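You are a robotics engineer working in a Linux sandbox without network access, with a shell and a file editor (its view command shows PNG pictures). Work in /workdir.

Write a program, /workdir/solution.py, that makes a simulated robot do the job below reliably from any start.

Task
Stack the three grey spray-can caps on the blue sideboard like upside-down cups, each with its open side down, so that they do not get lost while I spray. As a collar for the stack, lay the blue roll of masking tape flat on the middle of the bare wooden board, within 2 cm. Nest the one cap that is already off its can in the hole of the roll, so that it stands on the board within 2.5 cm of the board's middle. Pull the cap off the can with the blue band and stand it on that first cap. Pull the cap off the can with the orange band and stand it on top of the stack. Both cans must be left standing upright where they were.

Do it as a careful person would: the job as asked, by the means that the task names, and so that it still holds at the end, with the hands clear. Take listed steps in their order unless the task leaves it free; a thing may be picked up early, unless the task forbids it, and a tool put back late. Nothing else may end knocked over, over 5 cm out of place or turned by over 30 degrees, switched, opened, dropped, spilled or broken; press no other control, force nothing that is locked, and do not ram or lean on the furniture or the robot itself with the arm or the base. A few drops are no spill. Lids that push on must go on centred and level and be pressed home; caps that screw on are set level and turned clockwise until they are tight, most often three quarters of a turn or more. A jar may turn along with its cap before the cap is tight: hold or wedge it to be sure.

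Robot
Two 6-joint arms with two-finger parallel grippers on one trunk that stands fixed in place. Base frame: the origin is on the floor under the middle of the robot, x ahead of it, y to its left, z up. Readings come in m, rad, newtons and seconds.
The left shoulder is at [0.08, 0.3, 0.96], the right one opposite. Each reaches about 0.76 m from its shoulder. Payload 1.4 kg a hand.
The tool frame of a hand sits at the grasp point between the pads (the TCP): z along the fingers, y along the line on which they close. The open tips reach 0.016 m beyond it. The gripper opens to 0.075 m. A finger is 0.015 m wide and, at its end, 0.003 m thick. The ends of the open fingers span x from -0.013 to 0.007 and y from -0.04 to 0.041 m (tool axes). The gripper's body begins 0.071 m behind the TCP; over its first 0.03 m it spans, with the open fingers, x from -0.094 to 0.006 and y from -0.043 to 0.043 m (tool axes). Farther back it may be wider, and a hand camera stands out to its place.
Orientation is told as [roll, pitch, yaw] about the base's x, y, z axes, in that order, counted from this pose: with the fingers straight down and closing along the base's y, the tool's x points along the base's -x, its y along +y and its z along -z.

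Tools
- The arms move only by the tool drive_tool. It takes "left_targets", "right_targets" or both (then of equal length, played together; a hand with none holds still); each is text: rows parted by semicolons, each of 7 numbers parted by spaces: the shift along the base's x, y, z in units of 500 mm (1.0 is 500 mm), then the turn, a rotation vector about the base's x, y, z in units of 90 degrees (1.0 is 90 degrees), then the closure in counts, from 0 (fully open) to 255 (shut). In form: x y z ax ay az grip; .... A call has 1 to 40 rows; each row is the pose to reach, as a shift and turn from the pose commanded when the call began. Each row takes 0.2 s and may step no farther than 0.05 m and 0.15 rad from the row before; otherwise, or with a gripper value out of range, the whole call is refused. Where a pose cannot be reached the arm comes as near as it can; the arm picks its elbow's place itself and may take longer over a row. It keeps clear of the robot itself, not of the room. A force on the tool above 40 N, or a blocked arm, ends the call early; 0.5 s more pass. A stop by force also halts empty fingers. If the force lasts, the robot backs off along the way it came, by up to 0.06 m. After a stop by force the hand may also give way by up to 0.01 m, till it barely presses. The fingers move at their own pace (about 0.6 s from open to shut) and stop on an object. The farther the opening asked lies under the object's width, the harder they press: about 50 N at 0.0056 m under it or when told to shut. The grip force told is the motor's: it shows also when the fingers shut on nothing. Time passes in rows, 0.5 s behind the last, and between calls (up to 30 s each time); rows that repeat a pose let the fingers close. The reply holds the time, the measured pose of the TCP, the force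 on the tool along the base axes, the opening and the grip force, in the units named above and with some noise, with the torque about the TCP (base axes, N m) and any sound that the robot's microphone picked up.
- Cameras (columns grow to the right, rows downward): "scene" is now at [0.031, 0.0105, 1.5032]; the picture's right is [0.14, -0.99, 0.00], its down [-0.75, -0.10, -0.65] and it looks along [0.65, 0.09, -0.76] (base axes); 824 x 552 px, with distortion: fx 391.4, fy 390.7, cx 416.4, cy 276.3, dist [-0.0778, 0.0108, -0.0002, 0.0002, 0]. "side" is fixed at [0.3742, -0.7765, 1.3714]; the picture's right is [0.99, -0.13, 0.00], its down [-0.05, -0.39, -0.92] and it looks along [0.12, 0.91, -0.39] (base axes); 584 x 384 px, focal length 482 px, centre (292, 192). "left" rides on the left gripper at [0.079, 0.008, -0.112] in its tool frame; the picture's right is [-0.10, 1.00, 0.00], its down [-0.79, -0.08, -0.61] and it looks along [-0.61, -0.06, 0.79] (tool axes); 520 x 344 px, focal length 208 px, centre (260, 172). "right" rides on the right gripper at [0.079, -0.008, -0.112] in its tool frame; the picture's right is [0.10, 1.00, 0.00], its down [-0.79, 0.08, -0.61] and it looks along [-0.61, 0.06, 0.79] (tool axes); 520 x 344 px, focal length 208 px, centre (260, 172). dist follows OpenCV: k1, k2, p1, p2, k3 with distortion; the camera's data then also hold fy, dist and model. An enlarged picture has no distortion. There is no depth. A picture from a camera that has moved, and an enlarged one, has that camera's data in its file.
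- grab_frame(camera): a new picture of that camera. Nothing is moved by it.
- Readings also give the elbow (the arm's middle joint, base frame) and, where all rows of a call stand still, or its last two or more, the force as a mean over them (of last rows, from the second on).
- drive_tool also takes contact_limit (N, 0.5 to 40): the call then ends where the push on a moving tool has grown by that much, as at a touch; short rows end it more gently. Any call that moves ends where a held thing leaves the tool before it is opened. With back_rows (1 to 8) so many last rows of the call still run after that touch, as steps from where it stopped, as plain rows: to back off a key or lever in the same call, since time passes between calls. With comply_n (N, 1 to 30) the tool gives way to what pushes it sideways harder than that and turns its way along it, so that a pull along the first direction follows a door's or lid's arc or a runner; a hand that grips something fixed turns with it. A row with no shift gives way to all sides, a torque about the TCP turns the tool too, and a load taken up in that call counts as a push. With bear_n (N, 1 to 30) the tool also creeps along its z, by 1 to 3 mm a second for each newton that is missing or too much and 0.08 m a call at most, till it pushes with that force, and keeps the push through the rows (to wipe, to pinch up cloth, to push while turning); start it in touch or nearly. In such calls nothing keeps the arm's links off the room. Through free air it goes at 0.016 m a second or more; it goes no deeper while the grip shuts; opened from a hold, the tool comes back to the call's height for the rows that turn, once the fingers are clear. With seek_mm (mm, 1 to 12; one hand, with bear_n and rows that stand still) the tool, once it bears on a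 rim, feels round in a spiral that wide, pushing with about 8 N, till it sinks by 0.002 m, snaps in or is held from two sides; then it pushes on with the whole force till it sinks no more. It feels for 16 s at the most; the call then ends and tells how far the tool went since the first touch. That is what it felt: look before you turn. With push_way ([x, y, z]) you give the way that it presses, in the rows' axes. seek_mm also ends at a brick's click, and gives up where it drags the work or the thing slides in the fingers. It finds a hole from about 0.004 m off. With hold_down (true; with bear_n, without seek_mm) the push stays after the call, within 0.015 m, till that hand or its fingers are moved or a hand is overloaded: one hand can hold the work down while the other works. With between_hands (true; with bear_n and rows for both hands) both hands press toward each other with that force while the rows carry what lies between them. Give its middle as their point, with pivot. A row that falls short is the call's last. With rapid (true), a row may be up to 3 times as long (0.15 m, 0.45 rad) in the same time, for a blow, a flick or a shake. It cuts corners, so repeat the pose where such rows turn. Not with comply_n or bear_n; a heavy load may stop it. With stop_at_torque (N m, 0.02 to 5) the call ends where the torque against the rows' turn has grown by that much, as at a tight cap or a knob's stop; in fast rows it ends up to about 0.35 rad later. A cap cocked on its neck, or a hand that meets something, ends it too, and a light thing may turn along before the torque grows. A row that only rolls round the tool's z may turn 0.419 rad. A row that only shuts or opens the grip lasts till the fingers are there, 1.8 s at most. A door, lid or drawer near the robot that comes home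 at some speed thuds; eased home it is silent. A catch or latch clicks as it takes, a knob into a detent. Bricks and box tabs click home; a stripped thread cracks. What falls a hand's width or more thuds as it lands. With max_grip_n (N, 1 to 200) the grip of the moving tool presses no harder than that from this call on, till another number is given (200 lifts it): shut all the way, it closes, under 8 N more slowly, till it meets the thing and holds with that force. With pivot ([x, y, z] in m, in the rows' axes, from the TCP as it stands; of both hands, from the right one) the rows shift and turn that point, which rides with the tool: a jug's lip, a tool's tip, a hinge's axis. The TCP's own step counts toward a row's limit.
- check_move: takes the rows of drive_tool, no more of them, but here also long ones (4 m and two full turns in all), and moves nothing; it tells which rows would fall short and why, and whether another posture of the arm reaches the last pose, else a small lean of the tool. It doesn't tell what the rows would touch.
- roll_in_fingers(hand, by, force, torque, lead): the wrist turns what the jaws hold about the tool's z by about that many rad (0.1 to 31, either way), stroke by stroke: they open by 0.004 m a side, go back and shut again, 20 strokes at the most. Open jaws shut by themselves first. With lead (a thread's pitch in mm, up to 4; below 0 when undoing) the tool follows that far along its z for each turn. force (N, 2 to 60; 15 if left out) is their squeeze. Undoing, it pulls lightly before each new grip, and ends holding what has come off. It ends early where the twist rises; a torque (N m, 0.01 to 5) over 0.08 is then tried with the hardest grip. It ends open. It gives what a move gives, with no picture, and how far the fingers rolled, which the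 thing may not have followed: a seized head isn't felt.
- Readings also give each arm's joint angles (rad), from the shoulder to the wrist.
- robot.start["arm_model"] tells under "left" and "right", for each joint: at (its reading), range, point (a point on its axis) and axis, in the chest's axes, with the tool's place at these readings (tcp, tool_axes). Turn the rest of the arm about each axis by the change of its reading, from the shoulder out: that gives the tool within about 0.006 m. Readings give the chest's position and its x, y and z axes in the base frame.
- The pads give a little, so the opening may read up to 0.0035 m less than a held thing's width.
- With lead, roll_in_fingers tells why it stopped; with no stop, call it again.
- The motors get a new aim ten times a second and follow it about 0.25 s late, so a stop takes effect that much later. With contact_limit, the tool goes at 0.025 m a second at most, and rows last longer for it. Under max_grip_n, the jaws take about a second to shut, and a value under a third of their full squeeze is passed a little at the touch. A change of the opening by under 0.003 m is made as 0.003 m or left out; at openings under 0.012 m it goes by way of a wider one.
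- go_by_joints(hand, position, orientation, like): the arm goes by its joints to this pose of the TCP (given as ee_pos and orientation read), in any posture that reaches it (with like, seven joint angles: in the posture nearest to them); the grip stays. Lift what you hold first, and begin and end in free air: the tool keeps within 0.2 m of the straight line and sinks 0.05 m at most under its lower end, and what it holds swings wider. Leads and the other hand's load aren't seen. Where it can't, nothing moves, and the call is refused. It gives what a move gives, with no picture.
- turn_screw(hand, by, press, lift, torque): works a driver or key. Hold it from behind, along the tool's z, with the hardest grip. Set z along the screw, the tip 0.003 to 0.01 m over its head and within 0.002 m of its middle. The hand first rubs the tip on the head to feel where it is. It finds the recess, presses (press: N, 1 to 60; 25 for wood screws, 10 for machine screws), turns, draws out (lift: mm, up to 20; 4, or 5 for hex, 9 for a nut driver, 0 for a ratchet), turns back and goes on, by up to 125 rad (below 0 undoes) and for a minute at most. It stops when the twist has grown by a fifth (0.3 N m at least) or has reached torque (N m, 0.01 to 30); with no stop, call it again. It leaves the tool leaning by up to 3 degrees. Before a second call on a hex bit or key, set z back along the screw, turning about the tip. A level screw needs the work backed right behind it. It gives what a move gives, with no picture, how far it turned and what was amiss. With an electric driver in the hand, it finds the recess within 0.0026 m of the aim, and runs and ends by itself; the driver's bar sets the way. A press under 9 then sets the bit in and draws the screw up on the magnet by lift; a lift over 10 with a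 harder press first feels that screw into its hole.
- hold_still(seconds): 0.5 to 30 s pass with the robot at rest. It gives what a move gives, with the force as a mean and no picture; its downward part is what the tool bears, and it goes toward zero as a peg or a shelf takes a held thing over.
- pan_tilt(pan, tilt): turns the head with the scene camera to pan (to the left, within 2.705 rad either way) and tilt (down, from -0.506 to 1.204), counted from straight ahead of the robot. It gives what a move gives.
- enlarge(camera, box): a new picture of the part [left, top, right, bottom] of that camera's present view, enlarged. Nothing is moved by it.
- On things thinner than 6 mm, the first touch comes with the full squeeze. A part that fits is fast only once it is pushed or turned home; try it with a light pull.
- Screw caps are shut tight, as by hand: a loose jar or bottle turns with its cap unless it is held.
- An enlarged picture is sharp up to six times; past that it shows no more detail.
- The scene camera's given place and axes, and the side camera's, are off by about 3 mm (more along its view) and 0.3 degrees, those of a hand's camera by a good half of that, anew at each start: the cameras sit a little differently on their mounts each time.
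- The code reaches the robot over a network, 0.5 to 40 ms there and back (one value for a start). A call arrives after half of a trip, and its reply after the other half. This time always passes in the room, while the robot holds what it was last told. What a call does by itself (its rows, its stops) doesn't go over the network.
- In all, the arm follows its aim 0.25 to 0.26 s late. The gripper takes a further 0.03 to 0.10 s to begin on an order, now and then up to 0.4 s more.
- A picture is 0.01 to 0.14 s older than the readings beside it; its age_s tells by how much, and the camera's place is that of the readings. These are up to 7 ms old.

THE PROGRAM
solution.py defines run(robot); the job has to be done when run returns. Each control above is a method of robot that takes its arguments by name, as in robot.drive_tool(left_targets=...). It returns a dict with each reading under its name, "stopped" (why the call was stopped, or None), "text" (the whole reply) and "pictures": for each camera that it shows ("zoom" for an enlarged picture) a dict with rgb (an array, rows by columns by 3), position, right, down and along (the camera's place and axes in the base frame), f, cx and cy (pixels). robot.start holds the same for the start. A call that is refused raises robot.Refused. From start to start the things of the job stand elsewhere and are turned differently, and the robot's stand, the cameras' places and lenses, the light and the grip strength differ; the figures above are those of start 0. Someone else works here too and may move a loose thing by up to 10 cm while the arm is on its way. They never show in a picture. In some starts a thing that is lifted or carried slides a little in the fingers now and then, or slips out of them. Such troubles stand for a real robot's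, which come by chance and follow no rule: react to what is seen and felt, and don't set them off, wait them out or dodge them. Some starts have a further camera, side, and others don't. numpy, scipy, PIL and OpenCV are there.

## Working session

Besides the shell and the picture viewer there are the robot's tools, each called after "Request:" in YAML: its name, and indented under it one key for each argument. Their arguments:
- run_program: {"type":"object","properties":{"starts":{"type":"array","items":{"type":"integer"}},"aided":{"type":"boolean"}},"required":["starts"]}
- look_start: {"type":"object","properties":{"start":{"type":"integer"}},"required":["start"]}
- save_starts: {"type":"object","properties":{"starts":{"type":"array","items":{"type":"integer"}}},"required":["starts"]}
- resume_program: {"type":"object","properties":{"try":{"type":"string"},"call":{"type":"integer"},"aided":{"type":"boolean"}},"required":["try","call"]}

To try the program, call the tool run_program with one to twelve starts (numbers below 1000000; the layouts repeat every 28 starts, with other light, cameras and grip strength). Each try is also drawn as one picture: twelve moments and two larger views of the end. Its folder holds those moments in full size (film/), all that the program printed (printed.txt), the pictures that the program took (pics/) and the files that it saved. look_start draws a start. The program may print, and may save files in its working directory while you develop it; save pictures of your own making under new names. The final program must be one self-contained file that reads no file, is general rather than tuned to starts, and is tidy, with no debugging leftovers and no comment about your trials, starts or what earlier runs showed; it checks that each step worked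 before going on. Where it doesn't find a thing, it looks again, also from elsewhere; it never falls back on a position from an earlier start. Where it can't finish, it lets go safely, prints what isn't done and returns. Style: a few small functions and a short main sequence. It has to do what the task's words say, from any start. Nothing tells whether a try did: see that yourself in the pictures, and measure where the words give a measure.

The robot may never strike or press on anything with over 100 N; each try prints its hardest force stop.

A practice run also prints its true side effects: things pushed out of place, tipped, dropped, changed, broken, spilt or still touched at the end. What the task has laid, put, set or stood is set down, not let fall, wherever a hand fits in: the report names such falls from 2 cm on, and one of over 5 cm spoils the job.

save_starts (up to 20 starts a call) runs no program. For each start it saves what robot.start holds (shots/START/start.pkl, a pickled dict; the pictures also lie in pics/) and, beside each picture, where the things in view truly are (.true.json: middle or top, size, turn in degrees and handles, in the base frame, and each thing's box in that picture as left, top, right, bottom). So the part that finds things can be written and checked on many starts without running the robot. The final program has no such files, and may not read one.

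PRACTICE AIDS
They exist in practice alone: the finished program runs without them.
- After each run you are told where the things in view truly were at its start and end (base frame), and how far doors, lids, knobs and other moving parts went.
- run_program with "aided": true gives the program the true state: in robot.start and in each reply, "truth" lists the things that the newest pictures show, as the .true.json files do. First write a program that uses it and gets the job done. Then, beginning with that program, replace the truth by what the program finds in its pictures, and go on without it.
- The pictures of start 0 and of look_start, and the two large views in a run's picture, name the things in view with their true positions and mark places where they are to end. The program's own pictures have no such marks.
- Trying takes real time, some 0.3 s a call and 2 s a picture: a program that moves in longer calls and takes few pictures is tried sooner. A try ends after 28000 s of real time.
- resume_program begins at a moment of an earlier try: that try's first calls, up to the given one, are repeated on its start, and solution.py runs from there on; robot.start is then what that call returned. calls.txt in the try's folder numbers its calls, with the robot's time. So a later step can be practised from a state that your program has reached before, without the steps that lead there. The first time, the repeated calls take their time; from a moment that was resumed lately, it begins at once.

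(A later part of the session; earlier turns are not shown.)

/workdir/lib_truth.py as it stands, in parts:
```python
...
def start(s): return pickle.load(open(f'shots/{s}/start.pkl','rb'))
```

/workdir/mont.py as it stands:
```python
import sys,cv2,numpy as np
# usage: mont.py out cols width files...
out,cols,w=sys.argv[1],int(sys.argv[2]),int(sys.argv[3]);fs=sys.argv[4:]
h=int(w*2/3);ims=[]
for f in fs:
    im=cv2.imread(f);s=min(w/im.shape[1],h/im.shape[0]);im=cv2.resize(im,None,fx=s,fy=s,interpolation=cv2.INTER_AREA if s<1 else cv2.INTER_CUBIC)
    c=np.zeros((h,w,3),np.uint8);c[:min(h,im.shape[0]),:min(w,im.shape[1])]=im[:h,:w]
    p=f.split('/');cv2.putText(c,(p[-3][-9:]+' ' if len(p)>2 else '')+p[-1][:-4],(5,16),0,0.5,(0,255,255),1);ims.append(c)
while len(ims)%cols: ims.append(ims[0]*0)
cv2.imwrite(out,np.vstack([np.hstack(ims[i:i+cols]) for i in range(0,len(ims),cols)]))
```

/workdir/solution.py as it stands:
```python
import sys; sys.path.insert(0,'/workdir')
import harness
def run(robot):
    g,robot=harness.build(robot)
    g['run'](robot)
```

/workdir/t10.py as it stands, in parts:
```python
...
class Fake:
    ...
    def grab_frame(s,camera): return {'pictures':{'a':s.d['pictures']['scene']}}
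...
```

Request:
run_program:
  starts: [0,1,2]
  aided: true

```text
start 0: the program ran to its end; ended at 740 s after 668 calls; force stops 0; side effects: spray paint/cap is still touched; picture: runs/018_start0/film.png
truly, at the start (base frame, m): masking tape middle [0.41, 0.242, 0.812], turned -73.0 degrees; bare sample board middle [0.649, -0.065, 0.809], turned -98.0 degrees; lid middle [0.44, -0.03, 0.826], turned 90.0 degrees; spray can middle [0.568, 0.252, 0.889], turned -36.0 degrees; lid middle [0.568, 0.252, 0.973], turned -36.0 degrees; spray can middle [0.551, -0.222, 0.889], turned 77.0 degrees; lid middle [0.551, -0.222, 0.973], turned 77.0 degrees; dial middle [0.45, 0.45, 0.848], turned to 0.0 degrees (shut 0.0, open 355.0); kitchen timer middle [0.45, 0.45, 0.817], turned 90.0 degrees; kitchen scale middle [0.64, 0.4, 0.809], turned 90.0 degrees; hand vacuum middle [0.52, -0.521, 0.876], turned 100.0 degrees; top sideboard drawer middle [0.474, -0.15, 0.63], slid to 0.0 (shut 0.0, open 0.308)
truly, at the end (base frame, m): masking tape middle [0.656, -0.059, 0.83], turned -109.0 degrees; bare sample board middle [0.649, -0.065, 0.809], turned -99.0 degrees; lid middle [0.658, -0.06, 0.844], turned 77.0 degrees; spray can middle [0.574, 0.251, 0.889], turned -35.0 degrees; lid middle [0.657, -0.06, 0.895], turned -177.0 degrees; spray can middle [0.556, -0.222, 0.889], turned 78.0 degrees; lid middle [0.492, -0.119, 0.855], turned -166.0 degrees; hand vacuum power button middle [0.506, -0.442, 0.952], slid to -0.0 (shut 0.0, open 0.002); top sideboard drawer middle [0.474, -0.15, 0.63], slid to 0.0 (shut 0.0, open 0.308); hand vacuum middle [0.52, -0.521, 0.876], turned 100.0 degrees
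truly, parts that move: dial turns from 0 (shut) to 355 (open) degrees: 0 at the start, 0 to 0 on the way, 0 at the end; top sideboard drawer slides from 0 (shut) to 308 (open) mm: 0 at the start, 0 to 0 on the way, 0 at the end; hand vacuum power button slides from 0 (shut) to 2 (open) mm: -0 at the start, -0 to -0 on the way, -0 at the end; kitchen scale tare button slides from 0 (shut) to 2 (open) mm: -0 at the start, -0 to -0 on the way, -0 at the end; left sideboard door turns from 0 (shut) to 108 (open) degrees: 0 at the start, 0 to 0 on the way, 0 at the end
#159 TROUBLE the right arm is held up
#347 SOUND heard: pop
#479 TROUBLE the left arm is held up
#618 SOUND heard: pop
#662 TROUBLE the left arm is held up
#664 TROUBLE the left arm is held up
#666 TROUBLE the left arm is held up
#668 TROUBLE the left arm is held up

start 1: the program ran to its end; ended at 532 s after 500 calls; force stops 3, the hardest at 50 N; side effects: spray paint/cap is still touched; picture: runs/018_start1/film.png
truly, at the start (base frame, m): masking tape middle [0.478, 0.012, 0.812], turned 6.0 degrees; bare sample board middle [0.647, -0.116, 0.809], turned 74.0 degrees; lid middle [0.46, -0.139, 0.826], turned 90.0 degrees; spray can middle [0.595, 0.091, 0.889], turned -15.0 degrees; lid middle [0.595, 0.091, 0.973], turned -15.0 degrees; spray can middle [0.432, -0.238, 0.889], turned 40.0 degrees; lid middle [0.432, -0.238, 0.973], turned 40.0 degrees; dial middle [0.47, 0.341, 0.848], turned to 0.0 degrees (shut 0.0, open 355.0); kitchen timer middle [0.47, 0.341, 0.817], turned 90.0 degrees; kitchen scale middle [0.66, 0.291, 0.809], turned 90.0 degrees; hand vacuum power button middle [0.556, -0.442, 0.952], slid to -0.0 (shut 0.0, open 0.002); top sideboard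 drawer middle [0.524, -0.15, 0.63], slid to 0.0 (shut 0.0, open 0.308); hand vacuum middle [0.57, -0.521, 0.876], turned 100.0 degrees; kitchen scale tare button middle [0.746, 0.346, 0.819], slid to -0.0 (shut 0.0, open 0.002)
truly, at the end (base frame, m): masking tape middle [0.652, -0.112, 0.83], turned 15.0 degrees; bare sample board middle [0.647, -0.116, 0.809], turned 74.0 degrees; lid middle [0.654, -0.112, 0.844], turned 137.0 degrees; spray can middle [0.599, 0.091, 0.889], turned -15.0 degrees; lid middle [0.655, -0.112, 0.895], turned -152.0 degrees; spray can middle [0.436, -0.237, 0.889], turned 38.0 degrees; lid middle [0.508, -0.058, 0.885], turned -164.0 degrees; top sideboard drawer middle [0.524, -0.15, 0.63], slid to 0.0 (shut 0.0, open 0.308); hand vacuum power button middle [0.556, -0.442, 0.952], slid to -0.0 (shut 0.0, open 0.002); hand vacuum middle [0.57, -0.521, 0.876], turned 100.0 degrees; kitchen scale middle [0.66, 0.291, 0.809], turned 90.0 degrees
truly, parts that move: dial turns from 0 (shut) to 355 (open) degrees: 0 at the start, 0 to 0 on the way, 0 at the end; hand vacuum power button slides from 0 (shut) to 2 (open) mm: -0 at the start, -0 to -0 on the way, -0 at the end; top sideboard drawer slides from 0 (shut) to 308 (open) mm: 0 at the start, 0 to 0 on the way, 0 at the end; kitchen scale tare button slides from 0 (shut) to 2 (open) mm: -0 at the start, -0 to -0 on the way, -0 at the end
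#263 SOUND heard: pop
#451 SOUND heard: pop
#483 TROUBLE the left hand does not see the thing where it was
#487 STOP stopped in row 4 (left hand): the force on the tool passed its limit at 40 N (the readings are from after the stop); the commanded pose is now the measured one
#487 TROUBLE stopped in row 4 (left hand): the force on the tool passed its limit at 40 N (the readings are from after the stop); the commanded pose is now the measured one
#491 STOP stopped in row 4 (left hand): the force on the tool passed its limit at 40 N (the readings are from after the stop); the commanded pose is now the measured one
#491 TROUBLE stopped in row 4 (left hand): the force on the tool passed its limit at 40 N (the readings are from after the stop); the commanded pose is now the measured one
#495 TROUBLE the left arm is held up
#496 STOP stopped in row 6 (left hand): the force on the tool passed its limit at 50 N (the readings are from after the stop); the commanded pose is now the measured one
#496 TROUBLE stopped in row 6 (left hand): the force on the tool passed its limit at 50 N (the readings are from after the stop); the commanded pose is now the measured one
#500 TROUBLE the left arm is held up

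start 2: the program ran to its end; ended at 619 s after 580 calls; force stops 2, the hardest at 41 N; side effects: spray paint/cap is still touched; picture: runs/018_start2/film.png
truly, at the start (base frame, m): masking tape middle [0.393, 0.141, 0.812], turned -116.0 degrees; bare sample board middle [0.625, -0.028, 0.809], turned -175.0 degrees; lid middle [0.456, -0.03, 0.826], turned 90.0 degrees; spray can middle [0.542, 0.22, 0.889], turned 155.0 degrees; lid middle [0.542, 0.22, 0.973], turned 155.0 degrees; spray can middle [0.402, -0.178, 0.889], turned 166.0 degrees; lid middle [0.402, -0.178, 0.973], turned 166.0 degrees; dial middle [0.466, 0.45, 0.848], turned to 0.0 degrees (shut 0.0, open 355.0); kitchen timer middle [0.466, 0.45, 0.817], turned 90.0 degrees; hand vacuum power button middle [0.506, -0.442, 0.952], slid to -0.0 (shut 0.0, open 0.002); hand vacuum middle [0.52, -0.521, 0.876], turned 100.0 degrees; kitchen scale middle [0.656, 0.4, 0.809], turned 90.0 degrees; top sideboard drawer middle [0.474, -0.15, 0.63], slid to 0.0 (shut 0.0, open 0.308); kitchen scale tare button middle [0.742, 0.455, 0.819], slid to -0.0 (shut 0.0, open 0.002)
truly, at the end (base frame, m): masking tape middle [0.63, -0.027, 0.83], turned -149.0 degrees; bare sample board middle [0.625, -0.028, 0.809], turned -175.0 degrees; lid middle [0.632, -0.027, 0.844], turned 100.0 degrees; spray can middle [0.547, 0.217, 0.889], turned 155.0 degrees; lid middle [0.634, -0.025, 0.895], turned 13.0 degrees; spray can middle [0.401, -0.184, 0.889], turned 150.0 degrees; lid middle [0.476, 0.098, 0.847], turned -64.0 degrees; hand vacuum power button middle [0.506, -0.442, 0.952], slid to -0.0 (shut 0.0, open 0.002); hand vacuum middle [0.52, -0.521, 0.876], turned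 100.0 degrees; top sideboard drawer middle [0.474, -0.15, 0.63], slid to 0.0 (shut 0.0, open 0.308); kitchen scale middle [0.656, 0.4, 0.809], turned 90.0 degrees; dial middle [0.466, 0.45, 0.848], turned to 0.0 degrees (shut 0.0, open 355.0); kitchen scale tare button middle [0.742, 0.455, 0.819], slid to -0.0 (shut 0.0, open 0.002)
truly, parts that move: dial turns from 0 (shut) to 355 (open) degrees: 0 at the start, 0 to 0 on the way, 0 at the end; hand vacuum power button slides from 0 (shut) to 2 (open) mm: -0 at the start, -0 to -0 on the way, -0 at the end; top sideboard drawer slides from 0 (shut) to 308 (open) mm: 0 at the start, 0 to 0 on the way, 0 at the end; kitchen scale tare button slides from 0 (shut) to 2 (open) mm: -0 at the start, -0 to -0 on the way, -0 at the end
#212 TROUBLE the right arm is held up
#320 SOUND heard: pop
#355 TROUBLE the right hand does not see the thing where it was
#536 SOUND heard: pop
#567 TROUBLE the left hand does not see the thing where it was
#572 STOP stopped in row 2 (left hand): the force on the tool passed its limit at 41 N (the readings are from after the stop); the commanded pose is now the measured one
#572 TROUBLE stopped in row 2 (left hand): the force on the tool passed its limit at 41 N (the readings are from after the stop); the commanded pose is now the measured one
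#577 TROUBLE the left arm is held up
#580 STOP stopped in row 4 (left hand): the force on the tool passed its limit at 41 N (the readings are from after the stop); the commanded pose is now the measured one
#580 TROUBLE stopped in row 4 (left hand): the force on the tool passed its limit at 41 N (the readings are from after the stop); the commanded pose is now the measured one
```

```bash
cd /workdir; grep -v "scene" runs/018_start0/log.txt | awk -F'[# ]' '($2>=120 && $2<=172) || ($2>=440 && $2<=485) || $2>=615' | cut -c1-200
```

```text
#120 143s     T ('lid', [0.455, 0.107, 0.975], 3)
#120 143s   settle l [0.454 0.118 0.907] yt [-55.  76.] calls 5 miss [ 0.1  1.  -1.6] lead [14. -4. 28.] slack 70
#121 144s     T ('spray ', [0.457, 0.111, 0.894], 3) ('lid', [0.455, 0.107, 0.978], 3)
#122 144s     T ('spray ', [0.457, 0.111, 0.892], 3) ('lid', [0.455, 0.107, 0.976], 3)
#123 145s     T ('spray ', [0.457, 0.111, 0.891], 3) ('lid', [0.455, 0.107, 0.974], 3)
#124 146s     T ('spray ', [0.458, 0.11, 0.891], 3) ('lid', [0.456, 0.106, 0.974], 3)
#127 148s     T ('spray ', [0.459, 0.11, 0.891], 3)
#132 152s   down l calls 12 miss [ 2.4 -1.3  5.8] lead [ 1.  0. -3.] F [-2.3  1.   1.8]
#132 152s > take right
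#134 158s   fit CAP hand [0.4618 0.1007 0.9479] d [  6.6 -17.2   0.5] tilt 5.7 q 0.93
#134 158s   corr r [-19.  12.  -2.] [ 0.7  2.8 -1.4]
#136 160s   fit CAP hand [0.4536 0.1176 0.9531] d [-1.6 -0.3  5.7] tilt 0.8 q 0.76
#140 164s   settle r [0.443 0.08  0.983] yt [72. 56.] calls 4 miss [0.4 0.6 0.1] lead [-2.  0. -5.] slack 98
#141 164s   fit CAP hand [0.4538 0.1189 0.951 ] d [-1.4  1.   3.6] tilt 2.9 q 0.95
#151 171s   settle r [0.443 0.08  0.983] yt [72. 56.] calls 10 miss [ 0.3 -0.4 -1.1] lead [-1.  1.  8.] slack 101
#152 171s   fit CAP hand [0.4562 0.116  0.9477] d [ 1.  -1.9  0.3] tilt 0.3 q 0.92
#154 173s   settle r [0.443 0.08  0.983] yt [72. 56.] calls 2 miss [-0.2 -0.  -0.3] lead [ 1. -1. 10.] slack 101
#155 173s   fit CAP hand [0.4564 0.1174 0.9464] d [ 1.2 -0.5 -1. ] tilt 1.8 q 0.76
#157 176s     T ('spray ', [0.459, 0.111, 0.891], 3) ('lid', [0.457, 0.108, 0.974], 3)
#158 176s     T ('spray ', [0.46, 0.114, 0.891], 2) ('lid', [0.459, 0.111, 0.974], 2)
#159 177s     T ('spray ', [0.461, 0.115, 0.891], 2) ('lid', [0.46, 0.112, 0.974], 2)
#159 177s TROUBLE the right arm is held up
#159 177s > let_go right
#160 178s   grip r (0.075,) -> 0.0749 0.1
#161 181s     T ('spray ', [0.461, 0.114, 0.891], 3) ('lid', [0.458, 0.11, 0.974], 3)
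#161 181s > park right
#162 188s     T ('spray ', [0.461, 0.113, 0.891], 3) ('lid', [0.458, 0.109, 0.974], 3)
#162 188s > return_can left blue
#162 188s > carry_can left blue
#163 189s     T ('spray ', [0.452, 0.114, 0.891], 4) ('lid', [0.455, 0.109, 0.975], 4)
#164 190s     T ('spray ', [0.452, 0.114, 0.894], 4) ('lid', [0.455, 0.109, 0.978], 4)
#165 191s     T ('spray ', [0.463, 0.111, 0.909], 3) ('lid', [0.462, 0.107, 0.992], 3)
#166 192s     T ('spray ', [0.464, 0.111, 0.919], 3) ('lid', [0.46, 0.107, 1.002], 3)
#167 192s     T ('spray ', [0.46, 0.111, 0.915], 3) ('lid', [0.457, 0.107, 0.999], 3)
#167 192s   settle l [0.458 0.12  0.925] yt [-54.  77.] calls 5 miss [ 0.3 -0.5  3.6] lead [ 9. -3. 28.] slack 72
#168 192s   fit CAN hand [0.4577 0.1193 0.8313] d [ 0.2 -0.3  0. ] tilt 0.3 q 0.80
#169 199s     T ('spray ', [0.559, 0.254, 0.908], 5) ('lid', [0.564, 0.248, 0.991], 5)
#170 199s     T ('spray ', [0.559, 0.255, 0.908], 5)
#170 199s   fit CAN hand [0.5537 0.2594 0.8216] d [-0.8  0.3  0. ] tilt 0.9 q 0.91
#170 199s > set_down left
#171 200s     T ('spray ', [0.569, 0.253, 0.897], 1) ('lid', [0.571, 0.252, 0.981], 1)
#172 201s     T ('spray ', [0.569, 0.252, 0.898], 1) ('lid', [0.57, 0.252, 0.981], 1)
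#172 201s   settle l [0.568 0.25  0.907] yt [-6. 76.] calls 2 miss [1.4 0.2 0.9] lead [15. -0. 34.] slack 77
#440 465s     T ('spray ', [0.545, -0.226, 0.892], 5)
#441 466s     T ('spray ', [0.553, -0.226, 0.903], 3) ('lid', [0.558, -0.227, 0.986], 3)
#442 467s     T ('spray ', [0.556, -0.225, 0.912], 2) ('lid', [0.558, -0.227, 0.996], 2)
#443 468s     T ('spray ', [0.554, -0.224, 0.914], 2) ('lid', [0.556, -0.226, 0.998], 2)
#443 468s   settle r [ 0.549 -0.219  0.918] yt [ 9. 79.] calls 5 miss [1.2 1.  3.5] lead [12.  2. 45.] slack 68
#444 468s   fit CAN hand [ 0.5531 -0.2188  0.8255] d [-0.   0.2  0. ] tilt 0.2 q 0.97
#445 474s     T ('spray ', [0.407, -0.112, 0.934], 4) ('lid', [0.408, -0.117, 1.017], 4)
#446 474s   fit CAN hand [ 0.408  -0.1065  0.8463] d [ 0.2 -0.2 -0. ] tilt 0.1 q 0.97
#446 474s > set_down right
#447 475s     T ('spray ', [0.406, -0.115, 0.908], 2) ('lid', [0.404, -0.113, 0.992], 2)
#448 476s     T ('spray ', [0.406, -0.117, 0.899], 2) ('lid', [0.406, -0.114, 0.982], 2)
#448 476s   settle r [ 0.407 -0.121  0.906] yt [62. 80.] calls 2 miss [-1.6  0.5  0.1] lead [ 9.  4. 18.] slack 53
#449 477s     T ('spray ', [0.406, -0.117, 0.893], 2) ('lid', [0.406, -0.114, 0.976], 2)
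#450 478s     T ('spray ', [0.408, -0.117, 0.892], 2) ('lid', [0.407, -0.114, 0.975], 2)
#451 478s     T ('spray ', [0.409, -0.116, 0.89], 2) ('lid', [0.408, -0.114, 0.974], 2)
#452 479s     T ('spray ', [0.411, -0.115, 0.891], 2) ('lid', [0.408, -0.113, 0.974], 2)
#453 480s     T ('spray ', [0.41, -0.115, 0.891], 2) ('lid', [0.407, -0.113, 0.974], 2)
#458 483s   down r calls 10 miss [2.7 0.9 1. ] lead [-1.  0. -0.] F [ 0.7  1.2 -1.4]
#458 483s > take left
#460 491s   fit CAP hand [ 0.4074 -0.0957  0.9647] d [-7.9 22.7 17.3] tilt 6.0 q 0.81
#460 491s   corr l [-15.   3.  11.] [-3.   1.3  3.9]
#462 494s   fit CAP hand [ 0.4161 -0.121   0.9579] d [ 0.8 -2.6 10.5] tilt 4.1 q 0.85
#467 498s   settle l [ 0.429 -0.081  0.983] yt [-110.   80.] calls 5 miss [-0.6  0.1 -0.5] lead [-2. -0.  5.] slack 6
#468 498s   fit CAP hand [ 0.4128 -0.115   0.9487] d [-2.6  3.4  1.3] tilt 7.5 q 0.73
#469 499s     T ('spray ', [0.41, -0.115, 0.891], 3) ('lid', [0.407, -0.113, 0.974], 3)
#471 501s   settle l [ 0.429 -0.081  0.983] yt [-110.   80.] calls 3 miss [-0.2  0.1 -0.9] lead [ 1. -2. -4.] slack 18
#472 501s   fit CAP hand [ 0.4126 -0.1213  0.9496] d [-2.8 -3.   2.2] tilt 6.5 q 0.86
#475 504s   settle l [ 0.429 -0.081  0.983] yt [-110.   80.] calls 3 miss [-0.6  0.7 -0.1] lead [-0.  0.  9.] slack 7
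#476 504s   fit CAP hand [ 0.4159 -0.1276  0.954 ] d [ 0.5 -9.2  6.6] tilt 8.0 q 0.70
#478 506s     T ('spray ', [0.411, -0.116, 0.89], 2)
#479 507s     T ('spray ', [0.411, -0.117, 0.89], 2) ('lid', [0.409, -0.116, 0.974], 2)
#479 507s TROUBLE the left arm is held up
#479 507s > let_go left
#480 508s   grip l (0.075,) -> 0.0749 0.0
#481 511s > park left
#482 521s     T ('lid', [0.409, -0.115, 0.974], 2)
#483 521s > return_can right orange
#483 521s > carry_can right orange
#484 522s     T ('spray ', [0.401, -0.12, 0.891], 3) ('lid', [0.405, -0.116, 0.974], 3)
#485 523s     T ('spray ', [0.405, -0.118, 0.899], 2) ('lid', [0.406, -0.115, 0.982], 2)
#615 650s     d r [ 0.4105 -0.0373  0.8992] yt [67.7 81.7] lead [ -9. -12. -35.] [-5.6  2.3 -0.6] F [0.3 0.2 8.2] 0.0636
#615 650s     d l [ 0.4169 -0.0348  0.983 ] yt [-104.2   53.8] lead [-14. -13.  50.] [-7.   2.1 -0.4] F [ -1.2   1.8 -12.3] 0.0647
#616 651s     T ('spray ', [0.409, -0.031, 0.893], 3)
#616 651s     d r [ 0.4108 -0.0379  0.8991] yt [67.6 81.7] lead [-11. -13. -39.] [-6.1  2.7 -0.6] F [0.2 0.2 9.1] 0.0636
#616 651s     d l [ 0.4168 -0.0349  0.9833] yt [-104.3   53.8] lead [-14. -14.  55.] [-7.7  2.1 -0.4] F [ -0.5   0.9 -12.8] 0.0647
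#617 652s     d r [ 0.4108 -0.0386  0.899 ] yt [67.4 81.6] lead [-13. -14. -42.] [-6.5  3.  -0.5] F [-0.7  0.2 10. ] 0.0636
#617 652s     d l [ 0.4166 -0.0349  0.9836] yt [-104.2   53.9] lead [-15. -15.  59.] [-8.3  1.9 -0.3] F [  4.    0.3 -12.7] 0.0647
#618 652s     T ('spray ', [0.408, -0.032, 0.892], 5) ('lid', [0.403, -0.033, 1.006], 3)
#618 652s SOUND heard: pop
#618 652s     d r [ 0.4092 -0.0387  0.8975] yt [68.1 81.5] lead [-13. -14. -43.] [-6.3  4.7 -1.3] F [-2.  -1.2  8.7] 0.0636
#618 652s     d l [ 0.4165 -0.0365  1.0129] yt [-102.2   57. ] lead [-14. -14.  35.] [-6.2  0.1 -2.3] F [ 5.   2.1 -3.6] 0.0647
#619 654s     T ('spray ', [0.408, -0.033, 0.891], 4) ('lid', [0.401, -0.032, 1.035], 3)
#619 654s     d r [ 0.4094 -0.0395  0.8991] yt [67.4 81.2] lead [-1. -0. -1.] [-0.5  1.2 -0.3] F [ 1.2  0.2 -1.7] 0.0636
#619 654s     d l [ 0.4156 -0.0357  1.0403] yt [-103.9   55.5] lead [ 0. -1. -1.] [ 0.3 -0.6 -0.3] F [-6.2  1.9 -3.3] 0.0647
#620 654s   fit held hand [ 0.4139 -0.035   1.0089] d [ 0.   0.3 -0.2] tilt 2.6 q 0.87
#621 655s     T ('spray ', [0.409, -0.033, 0.891], 4) ('lid', [0.417, 0.027, 1.036], 4)
#621 655s SHORT left hand out of reach, approached as far as the arm can: row 3 (row 3: joint 4 at its end (1 is at the shoulder); short by 0.019 m and 0.0 rad)
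#621 655s > return_can right orange
#621 655s > carry_can right orange
#622 656s     T ('spray ', [0.399, -0.039, 0.891], 3)
#623 657s     T ('spray ', [0.403, -0.037, 0.894], 2)
#624 658s     T ('spray ', [0.413, -0.031, 0.912], 3)
#625 658s     T ('spray ', [0.411, -0.031, 0.916], 4)
#626 659s     T ('spray ', [0.406, -0.034, 0.913], 4)
#626 659s   settle r [ 0.41  -0.039  0.921] yt [67. 81.] calls 5 miss [-1.8  0.4  1.7] lead [ 9.  4. 32.] slack 66
#627 659s   fit BARE_CAN hand [ 0.4162 -0.0346  0.8262] d [-0.6  0.1 -0. ] tilt 0.1 q 0.97
#628 667s     T ('spray ', [0.547, -0.227, 0.915], 5)
#629 667s   fit BARE_CAN hand [ 0.5475 -0.2346  0.8264] d [ 0.9  0.1 -0. ] tilt 0.3 q 1.00
#629 667s > set_down right
#630 668s     T ('spray ', [0.552, -0.224, 0.894], 2)
#631 669s     T ('spray ', [0.555, -0.223, 0.898], 1)
#631 669s   settle r [ 0.549 -0.218  0.907] yt [ 9. 79.] calls 2 miss [ 1.2 -0.1 -1.1] lead [16.  2. 40.] slack 65
#632 670s     T ('spray ', [0.556, -0.223, 0.899], 0)
#633 670s     T ('spray ', [0.556, -0.222, 0.898], 0)
#634 671s     T ('spray ', [0.555, -0.222, 0.897], 0)
#635 672s     T ('spray ', [0.554, -0.222, 0.894], 0)
#636 672s     T ('spray ', [0.554, -0.222, 0.892], 1)
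#637 673s     T ('spray ', [0.554, -0.222, 0.89], 1)
#638 674s     T ('spray ', [0.555, -0.222, 0.889], 0)
#646 680s     T ('spray ', [0.556, -0.222, 0.889], 0)
#649 682s   down r calls 18 miss [ 2.4 -0.  -1.7] lead [ 2.  1. -1.] F [-2.7 -0.5  2.7]
#649 682s > let_go right
#650 683s   grip r (0.075,) -> 0.0749 0.1
#651 685s > park right
#652 690s > stack_cap left
#653 695s     T ('lid', [0.536, -0.042, 0.997], 14)
#654 695s   fit held hand [ 0.5609 -0.0366  0.9618] d [0.9 0.7 0.5] tilt 0.2 q 0.88
#655 695s   fit CAP hand [ 0.6699 -0.039   0.8504] d [ 13.6  20.4 -18.8] tilt 3.5 q 1.00
#655 695s   corr l [-17. -12.  -1.] [-4.1 -1.7  3.1]
#656 698s     T ('lid', [0.622, -0.042, 0.975], 3)
#657 698s   fit held hand [ 0.6308 -0.0492  0.9529] d [-0.1 -0.1 -0.4] tilt 0.1 q 0.89
#658 698s   fit CAP hand [ 0.6634 -0.0617  0.8725] d [ 7.2 -2.3  3.3] tilt 1.1 q 0.97
#659 699s     T ('lid', [0.649, -0.054, 0.99], 4)
#659 699s SHORT left hand out of reach, approached as far as the arm can: row 3 (row 3: the arm is stretched; short by 0.009 m and 0.017 rad)
#660 700s     T ('lid', [0.645, -0.052, 0.97], 2)
#660 700s SHORT left hand out of reach, approached as far as the arm can: row 1 (row 1: the arm is stretched; short by 0.01 m and 0.0 rad)
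#661 701s     T ('lid', [0.642, -0.05, 0.96], 1)
#661 701s SHORT left hand out of reach, approached as far as the arm can: row 1 (row 1: the arm is stretched; short by 0.011 m and 0.0 rad)
#662 702s     T ('lid', [0.642, -0.05, 0.946], 0)
#662 702s SHORT left hand out of reach, approached as far as the arm can: row 1 (row 1: the arm is stretched; short by 0.009 m and 0.0 rad)
#662 702s TROUBLE the left arm is held up
#662 702s > put_aside left
#663 720s     T ('lid', [0.491, -0.131, 0.88], 2)
#664 720s   fit held hand [ 0.4883 -0.1326  0.8544] d [-0.1  0.1 -0.1] tilt 0.2 q 0.85
#664 720s > set_down left
#664 720s TROUBLE the left arm is held up
#664 720s > put_aside left
#665 730s     T ('lid', [0.493, -0.127, 0.864], 1)
#666 730s   fit held hand [ 0.4905 -0.1263  0.8388] d [ 0.3  0.2 -0.1] tilt 0.3 q 0.89
#666 730s > set_down left
#666 730s TROUBLE the left arm is held up
#666 730s > put_aside left
#667 740s     T ('lid', [0.492, -0.119, 0.855], 1)
#668 740s   fit held hand [ 0.4896 -0.1188  0.83  ] d [-0.6 -0.4 -0. ] tilt 0.4 q 0.83
#668 740s > set_down left
#668 740s TROUBLE the left arm is held up
```

View /workdir/runs/018_start0/film.png

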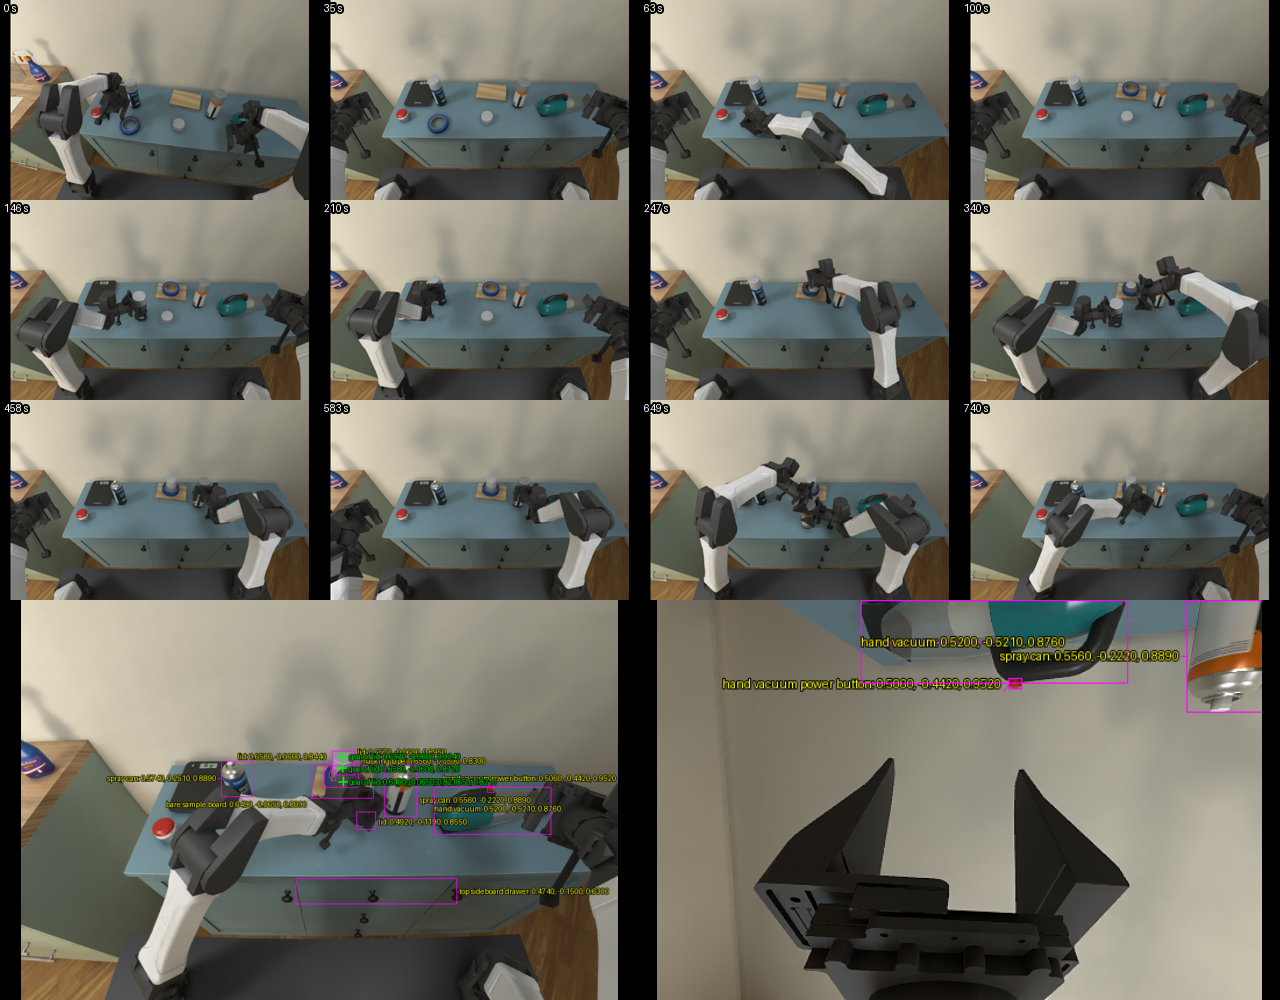

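```bash
cd /workdir; grep -E "SURVEY|TRUTH|fit CAP scene" runs/018_start0/log.txt | head -24 | cut -c1-330; cd runs/018_start0/fits; ls | awk -F_ '($1>=73 && $1<=73)||($1>=134&&$1<=155)||($1>=460&&$1<=476)'; python3 /workdir/mont.py /tmp/m.png 4 480 $(ls | awk -F_ '($1>=73 && $1<=73)||($1>=134&&$1<=155)||($1>=460&&$1<=476)'); grep -n -B1 -A3 "out of reach" ../calls.txt | head -20 | cut -c1-400; sed -n 615,625p ../calls.txt | cut -c1-300
```

```text
#8 6s   fit CAP scene [ 0.5537 -0.2209  0.9447] d [-2.4  1.5 -2.7] tilt 0.0 q 0.90
#9 6s   fit CAP scene [0.5694 0.2513 0.9437] d [-12.9  -5.8  -3.7] tilt 0.0 q 0.89
#10 6s   fit CAP scene [0.4243 0.2436 0.9024] d [13.6  3.9  0. ] tilt 0.0 q 0.15
#10 6s   fit CAP scene [0.3926 0.2319 0.8511] d [-18.1  -7.8  -0.1] tilt 0.0 q 0.24
#10 6s   fit CAP scene [0.4008 0.2382 0.8001] d [-9.9 -1.5  0.1] tilt 0.0 q 0.45
#11 6s   fit CAP scene [ 0.4436 -0.0303  0.7963] d [-1.4 -0.3 -3.7] tilt 0.0 q 0.99
#11 6s SURVEY board [ 0.6498 -0.0649] tape [0.4108 0.2397 0.8   ] stack [] loose [array([ 0.4414, -0.0302,  0.8   ])] {'orange': (array([ 0.551 , -0.2198]), True), 'blue': (array([0.5656, 0.2495]), True)}
#11 6s TRUTH [('maskin', [0.41, 0.242, 0.812], 0), ('bare s', [0.649, -0.065, 0.809], 0), ('lid', [0.44, -0.03, 0.826], 0), ('spray ', [0.568, 0.252, 0.889], 0), ('lid', [0.568, 0.252, 0.973], 0), ('spray ', [0.551, -0.222, 0.889], 0), ('lid', [0.551, -0.222, 0.973], 0)]
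#22 35s   fit CAP scene [ 0.5536 -0.2208  0.9448] d [-2.5  1.6 -2.6] tilt 0.0 q 0.89
#23 35s   fit CAP scene [0.5693 0.2512 0.9437] d [-12.9  -5.8  -3.7] tilt 0.0 q 0.88
#24 35s   fit CAP scene [0.4119 0.2352 0.9028] d [ 1.2 -4.5  0.4] tilt 0.0 q 0.13
#24 35s   fit CAP scene [0.3949 0.2268 0.8512] d [-15.9 -12.9  -0. ] tilt 0.0 q 0.26
#24 35s   fit CAP scene [0.4023 0.2373 0.8   ] d [-8.4 -2.4  0. ] tilt 0.0 q 0.45
#25 35s   fit CAP scene [ 0.4436 -0.0303  0.7964] d [-1.4 -0.3 -3.6] tilt 0.0 q 1.00
#25 35s SURVEY board [ 0.6498 -0.0649] tape [0.4108 0.2397 0.8   ] stack [] loose [array([ 0.4414, -0.0302,  0.8   ])] {'orange': (array([ 0.551 , -0.2198]), True), 'blue': (array([0.5656, 0.2495]), True)}
#25 35s TRUTH [('maskin', [0.41, 0.242, 0.812], 0), ('bare s', [0.649, -0.065, 0.809], 0), ('lid', [0.44, -0.03, 0.826], 0), ('spray ', [0.568, 0.252, 0.889], 0), ('lid', [0.568, 0.252, 0.973], 0), ('spray ', [0.551, -0.222, 0.889], 0), ('lid', [0.551, -0.222, 0.973], 0)]
#87 101s   fit CAP scene [ 0.5537 -0.2209  0.9447] d [-2.4  1.5 -2.7] tilt 0.0 q 0.89
#88 101s   fit CAP scene [0.5694 0.2512 0.9437] d [-12.9  -5.8  -3.7] tilt 0.0 q 0.89
#89 101s   fit CAP scene [ 0.6604 -0.074   0.9205] d [  4.4 -15.    0.1] tilt 0.0 q 0.09
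#89 101s   fit CAP scene [ 0.6438 -0.0654  0.8691] d [-12.2  -6.4  -0.1] tilt 0.0 q 0.13
#89 101s   fit CAP scene [ 0.64   -0.0615  0.8179] d [-16.   -2.5  -0.1] tilt 0.0 q 0.63
#89 101s SURVEY board [ 0.6499 -0.0649] tape [ 0.656 -0.059  0.818] stack [array([ 0.6399, -0.0615,  0.818 ])] loose [] {'orange': (array([ 0.551 , -0.2198]), True), 'blue': (array([0.5656, 0.2495]), True)}
#89 101s TRUTH [('maskin', [0.656, -0.059, 0.83], 0), ('bare s', [0.649, -0.065, 0.809], 0), ('lid', [0.44, -0.03, 0.826], 0), ('spray ', [0.568, 0.252, 0.889], 0), ('lid', [0.568, 0.252, 0.973], 0), ('spray ', [0.551, -0.222, 0.889], 0), ('lid', [0.551, -0.222, 0.973], 0)]
#196 222s   fit CAP scene [ 0.5535 -0.2208  0.9449] d [-2.6  1.6 -2.5] tilt 0.0 q 0.85
134_052.jpg
136_053.jpg
141_054.jpg
152_055.jpg
155_056.jpg
460_138.jpg
462_139.jpg
468_140.jpg
472_141.jpg
476_142.jpg
615 650.2 s drive_tool
616 651.0 s drive_tool
617 651.7 s drive_tool
618 652.4 s drive_tool
619 653.7 s drive_tool
620 653.8 s grab_frame
621 655.0 s drive_tool
622 655.9 s drive_tool
623 656.8 s drive_tool
624 657.7 s drive_tool
625 658.4 s drive_tool
```

View /tmp/m.png

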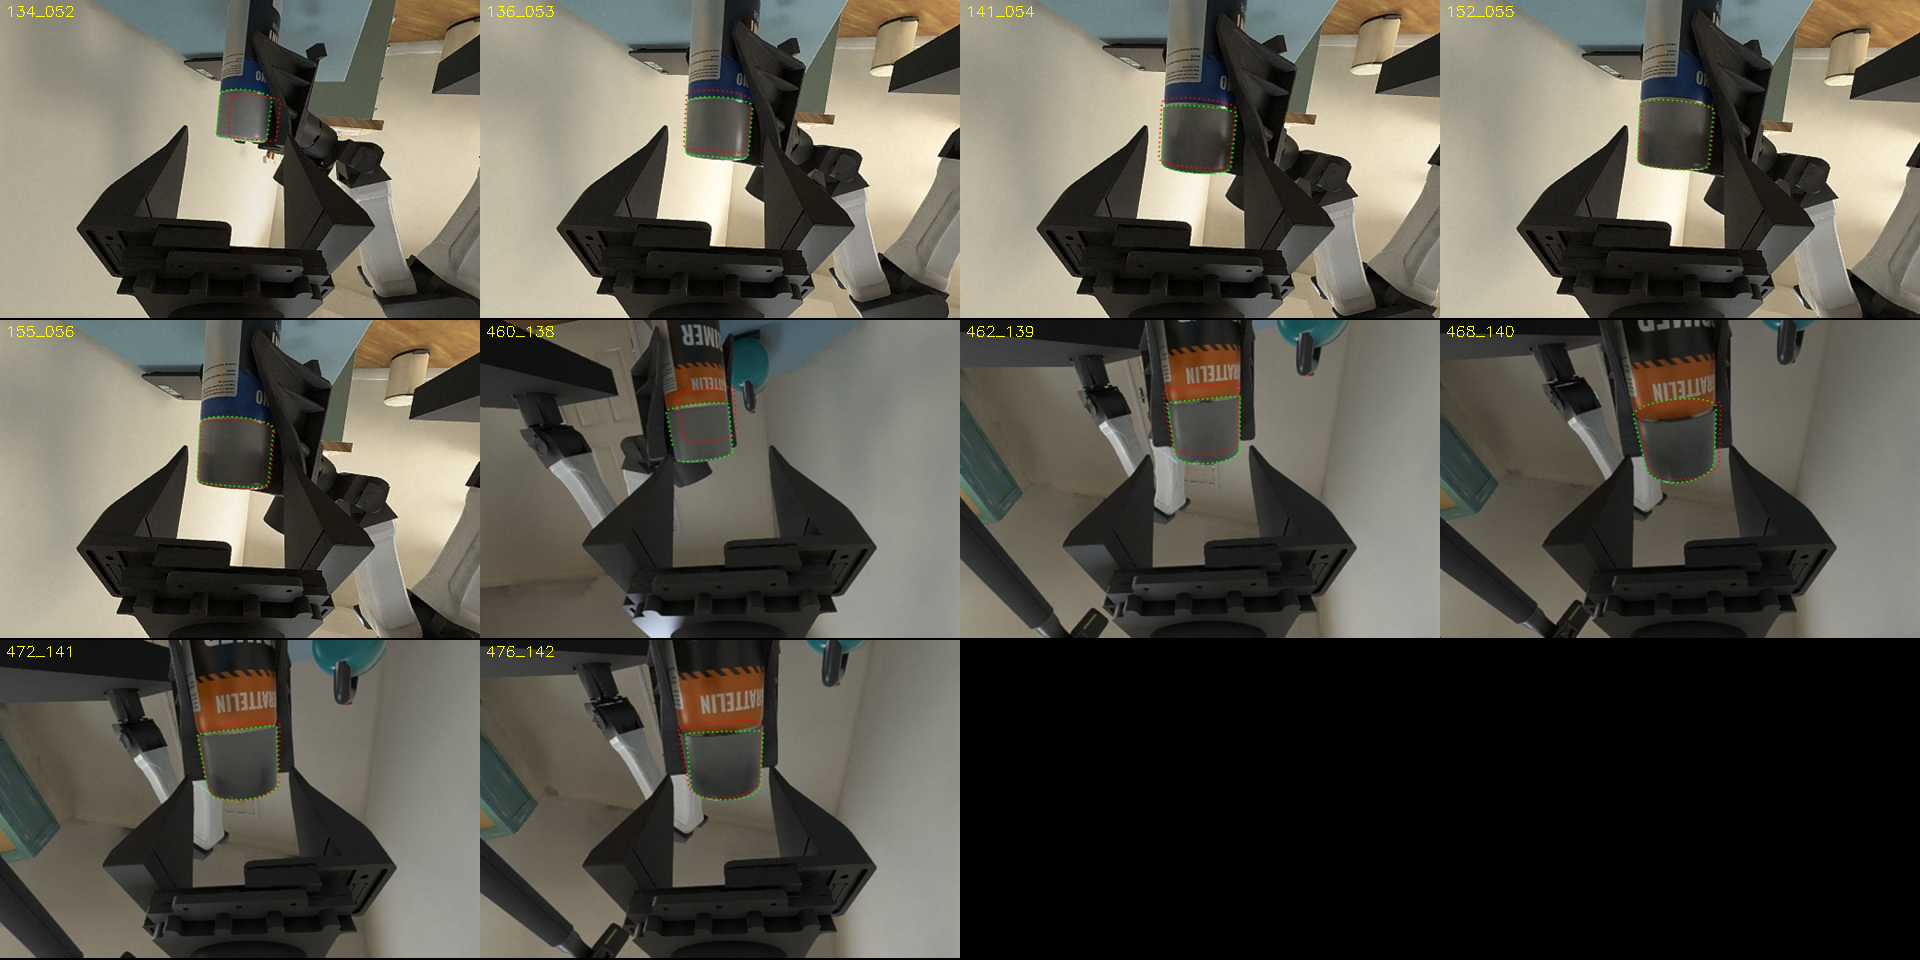

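```bash
cd /workdir; cat > stub_look.py <<'EOF'
def run(robot):
    robot.enlarge(camera="scene", box=[230,200,470,360])
    robot.grab_frame(camera="right")
    robot.grab_frame(camera="left")
    try: robot.enlarge(camera="side", box=[200,100,400,232])
    except robot.Refused as e: print(e)
    r=robot.drive_tool(left_targets="0.1 0 0 0 0 0 255; 0.2 0 0.0 0 0 0 255") if 0 else None
    print(robot.start["text"])
EOF
cp stub_look.py solution.py
```

```text
(no output)
```

Request:
resume_program:
  try: "runs/018_start0"
  call: 159

```text
start 0: the program ran to its end; ended at 177 s after 4 calls; force stops 0; side effects: spray paint was pushed out of place; spray paint is still touched; spray paint/cap is still touched; picture: runs/019_start0/film.png
truly, at the start (base frame, m): masking tape middle [0.41, 0.242, 0.812], turned -73.0 degrees; bare sample board middle [0.649, -0.065, 0.809], turned -98.0 degrees; lid middle [0.44, -0.03, 0.826], turned 90.0 degrees; spray can middle [0.568, 0.252, 0.889], turned -36.0 degrees; lid middle [0.568, 0.252, 0.973], turned -36.0 degrees; spray can middle [0.551, -0.222, 0.889], turned 77.0 degrees; lid middle [0.551, -0.222, 0.973], turned 77.0 degrees; dial middle [0.45, 0.45, 0.848], turned to 0.0 degrees (shut 0.0, open 355.0); kitchen timer middle [0.45, 0.45, 0.817], turned 90.0 degrees; kitchen scale middle [0.64, 0.4, 0.809], turned 90.0 degrees; hand vacuum middle [0.52, -0.521, 0.876], turned 100.0 degrees; top sideboard drawer middle [0.474, -0.15, 0.63], slid to 0.0 (shut 0.0, open 0.308)
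truly, at the end (base frame, m): masking tape middle [0.656, -0.059, 0.83], turned -109.0 degrees; bare sample board middle [0.649, -0.065, 0.809], turned -99.0 degrees; lid middle [0.44, -0.03, 0.826], turned 90.0 degrees; spray can middle [0.461, 0.115, 0.891], turned -83.0 degrees; lid middle [0.46, 0.112, 0.974], turned -83.0 degrees; spray can middle [0.551, -0.222, 0.889], turned 77.0 degrees; lid middle [0.551, -0.222, 0.973], turned 77.0 degrees; dial middle [0.45, 0.45, 0.848], turned to 0.0 degrees (shut 0.0, open 355.0); kitchen timer middle [0.45, 0.45, 0.817], turned 90.0 degrees; kitchen scale middle [0.64, 0.4, 0.809], turned 90.0 degrees; top sideboard drawer middle [0.474, -0.15, 0.63], slid to 0.0 (shut 0.0, open 0.308); kitchen scale tare button middle [0.726, 0.455, 0.819], slid to -0.0 (shut 0.0, open 0.002)
truly, parts that move: dial turns from 0 (shut) to 355 (open) degrees: 0 at the start, 0 to 0 on the way, 0 at the end; top sideboard drawer slides from 0 (shut) to 308 (open) mm: 0 at the start, 0 to 0 on the way, 0 at the end; left sideboard door turns from 0 (shut) to 108 (open) degrees: 0 at the start, 0 to 0 on the way, 0 at the end; kitchen scale tare button slides from 0 (shut) to 2 (open) mm: -0 at the start, -0 to -0 on the way, -0 at the end
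time: 177.2
left_ee_pos: [0.4674, 0.1124, 0.8851]
left_orientation: [-0.202, -1.255, -0.775]
left_ft_force: [-0.2, 4.7, 2.6]
left_wrist_torque: [-1.0, 0.13, -0.39]
left_opening: 0.0647
left_grasp_force: 49.7
left_joint angles: [0.194, 0.363, 0.0, 2.356, -0.721, 0.826, -0.234]
left_elbow: [0.171, 0.2781, 1.2072]
right_ee_pos: [0.4657, 0.1075, 0.9817]
right_orientation: [0.024, -1.043, 1.239]
right_ft_force: [-1.5, -7.0, 8.3]
right_wrist_torque: [0.04, 0.44, 0.38]
right_opening: 0.0749
right_grasp_force: 0.0
right_joint angles: [0.667, 0.562, 0.0, 1.396, 0.225, 1.061, -0.318]
right_elbow: [0.186, -0.2, 1.1829]
right joints allow a turn about the tool's z of: [2.443, -1.745]
chest position: [-0.0001, -0.0002, 0.9599]
chest axes: [[1.0, 0.0, 0.0001], [0.0, 1.0, 0.0001], [-0.0001, -0.0001, 1.0]]
head pan, tilt: [0.002, 0.899]
```

```bash
cd /workdir; ls runs/019_start0/pics; python3 mont.py /tmp/m.png 2 800 $(ls runs/019_start0/pics/*.png | tail -4)
```

```text
183_zoom.json
183_zoom.png
184_right.json
184_right.png
185_left.json
185_left.png
186_zoom.json
186_zoom.png
```

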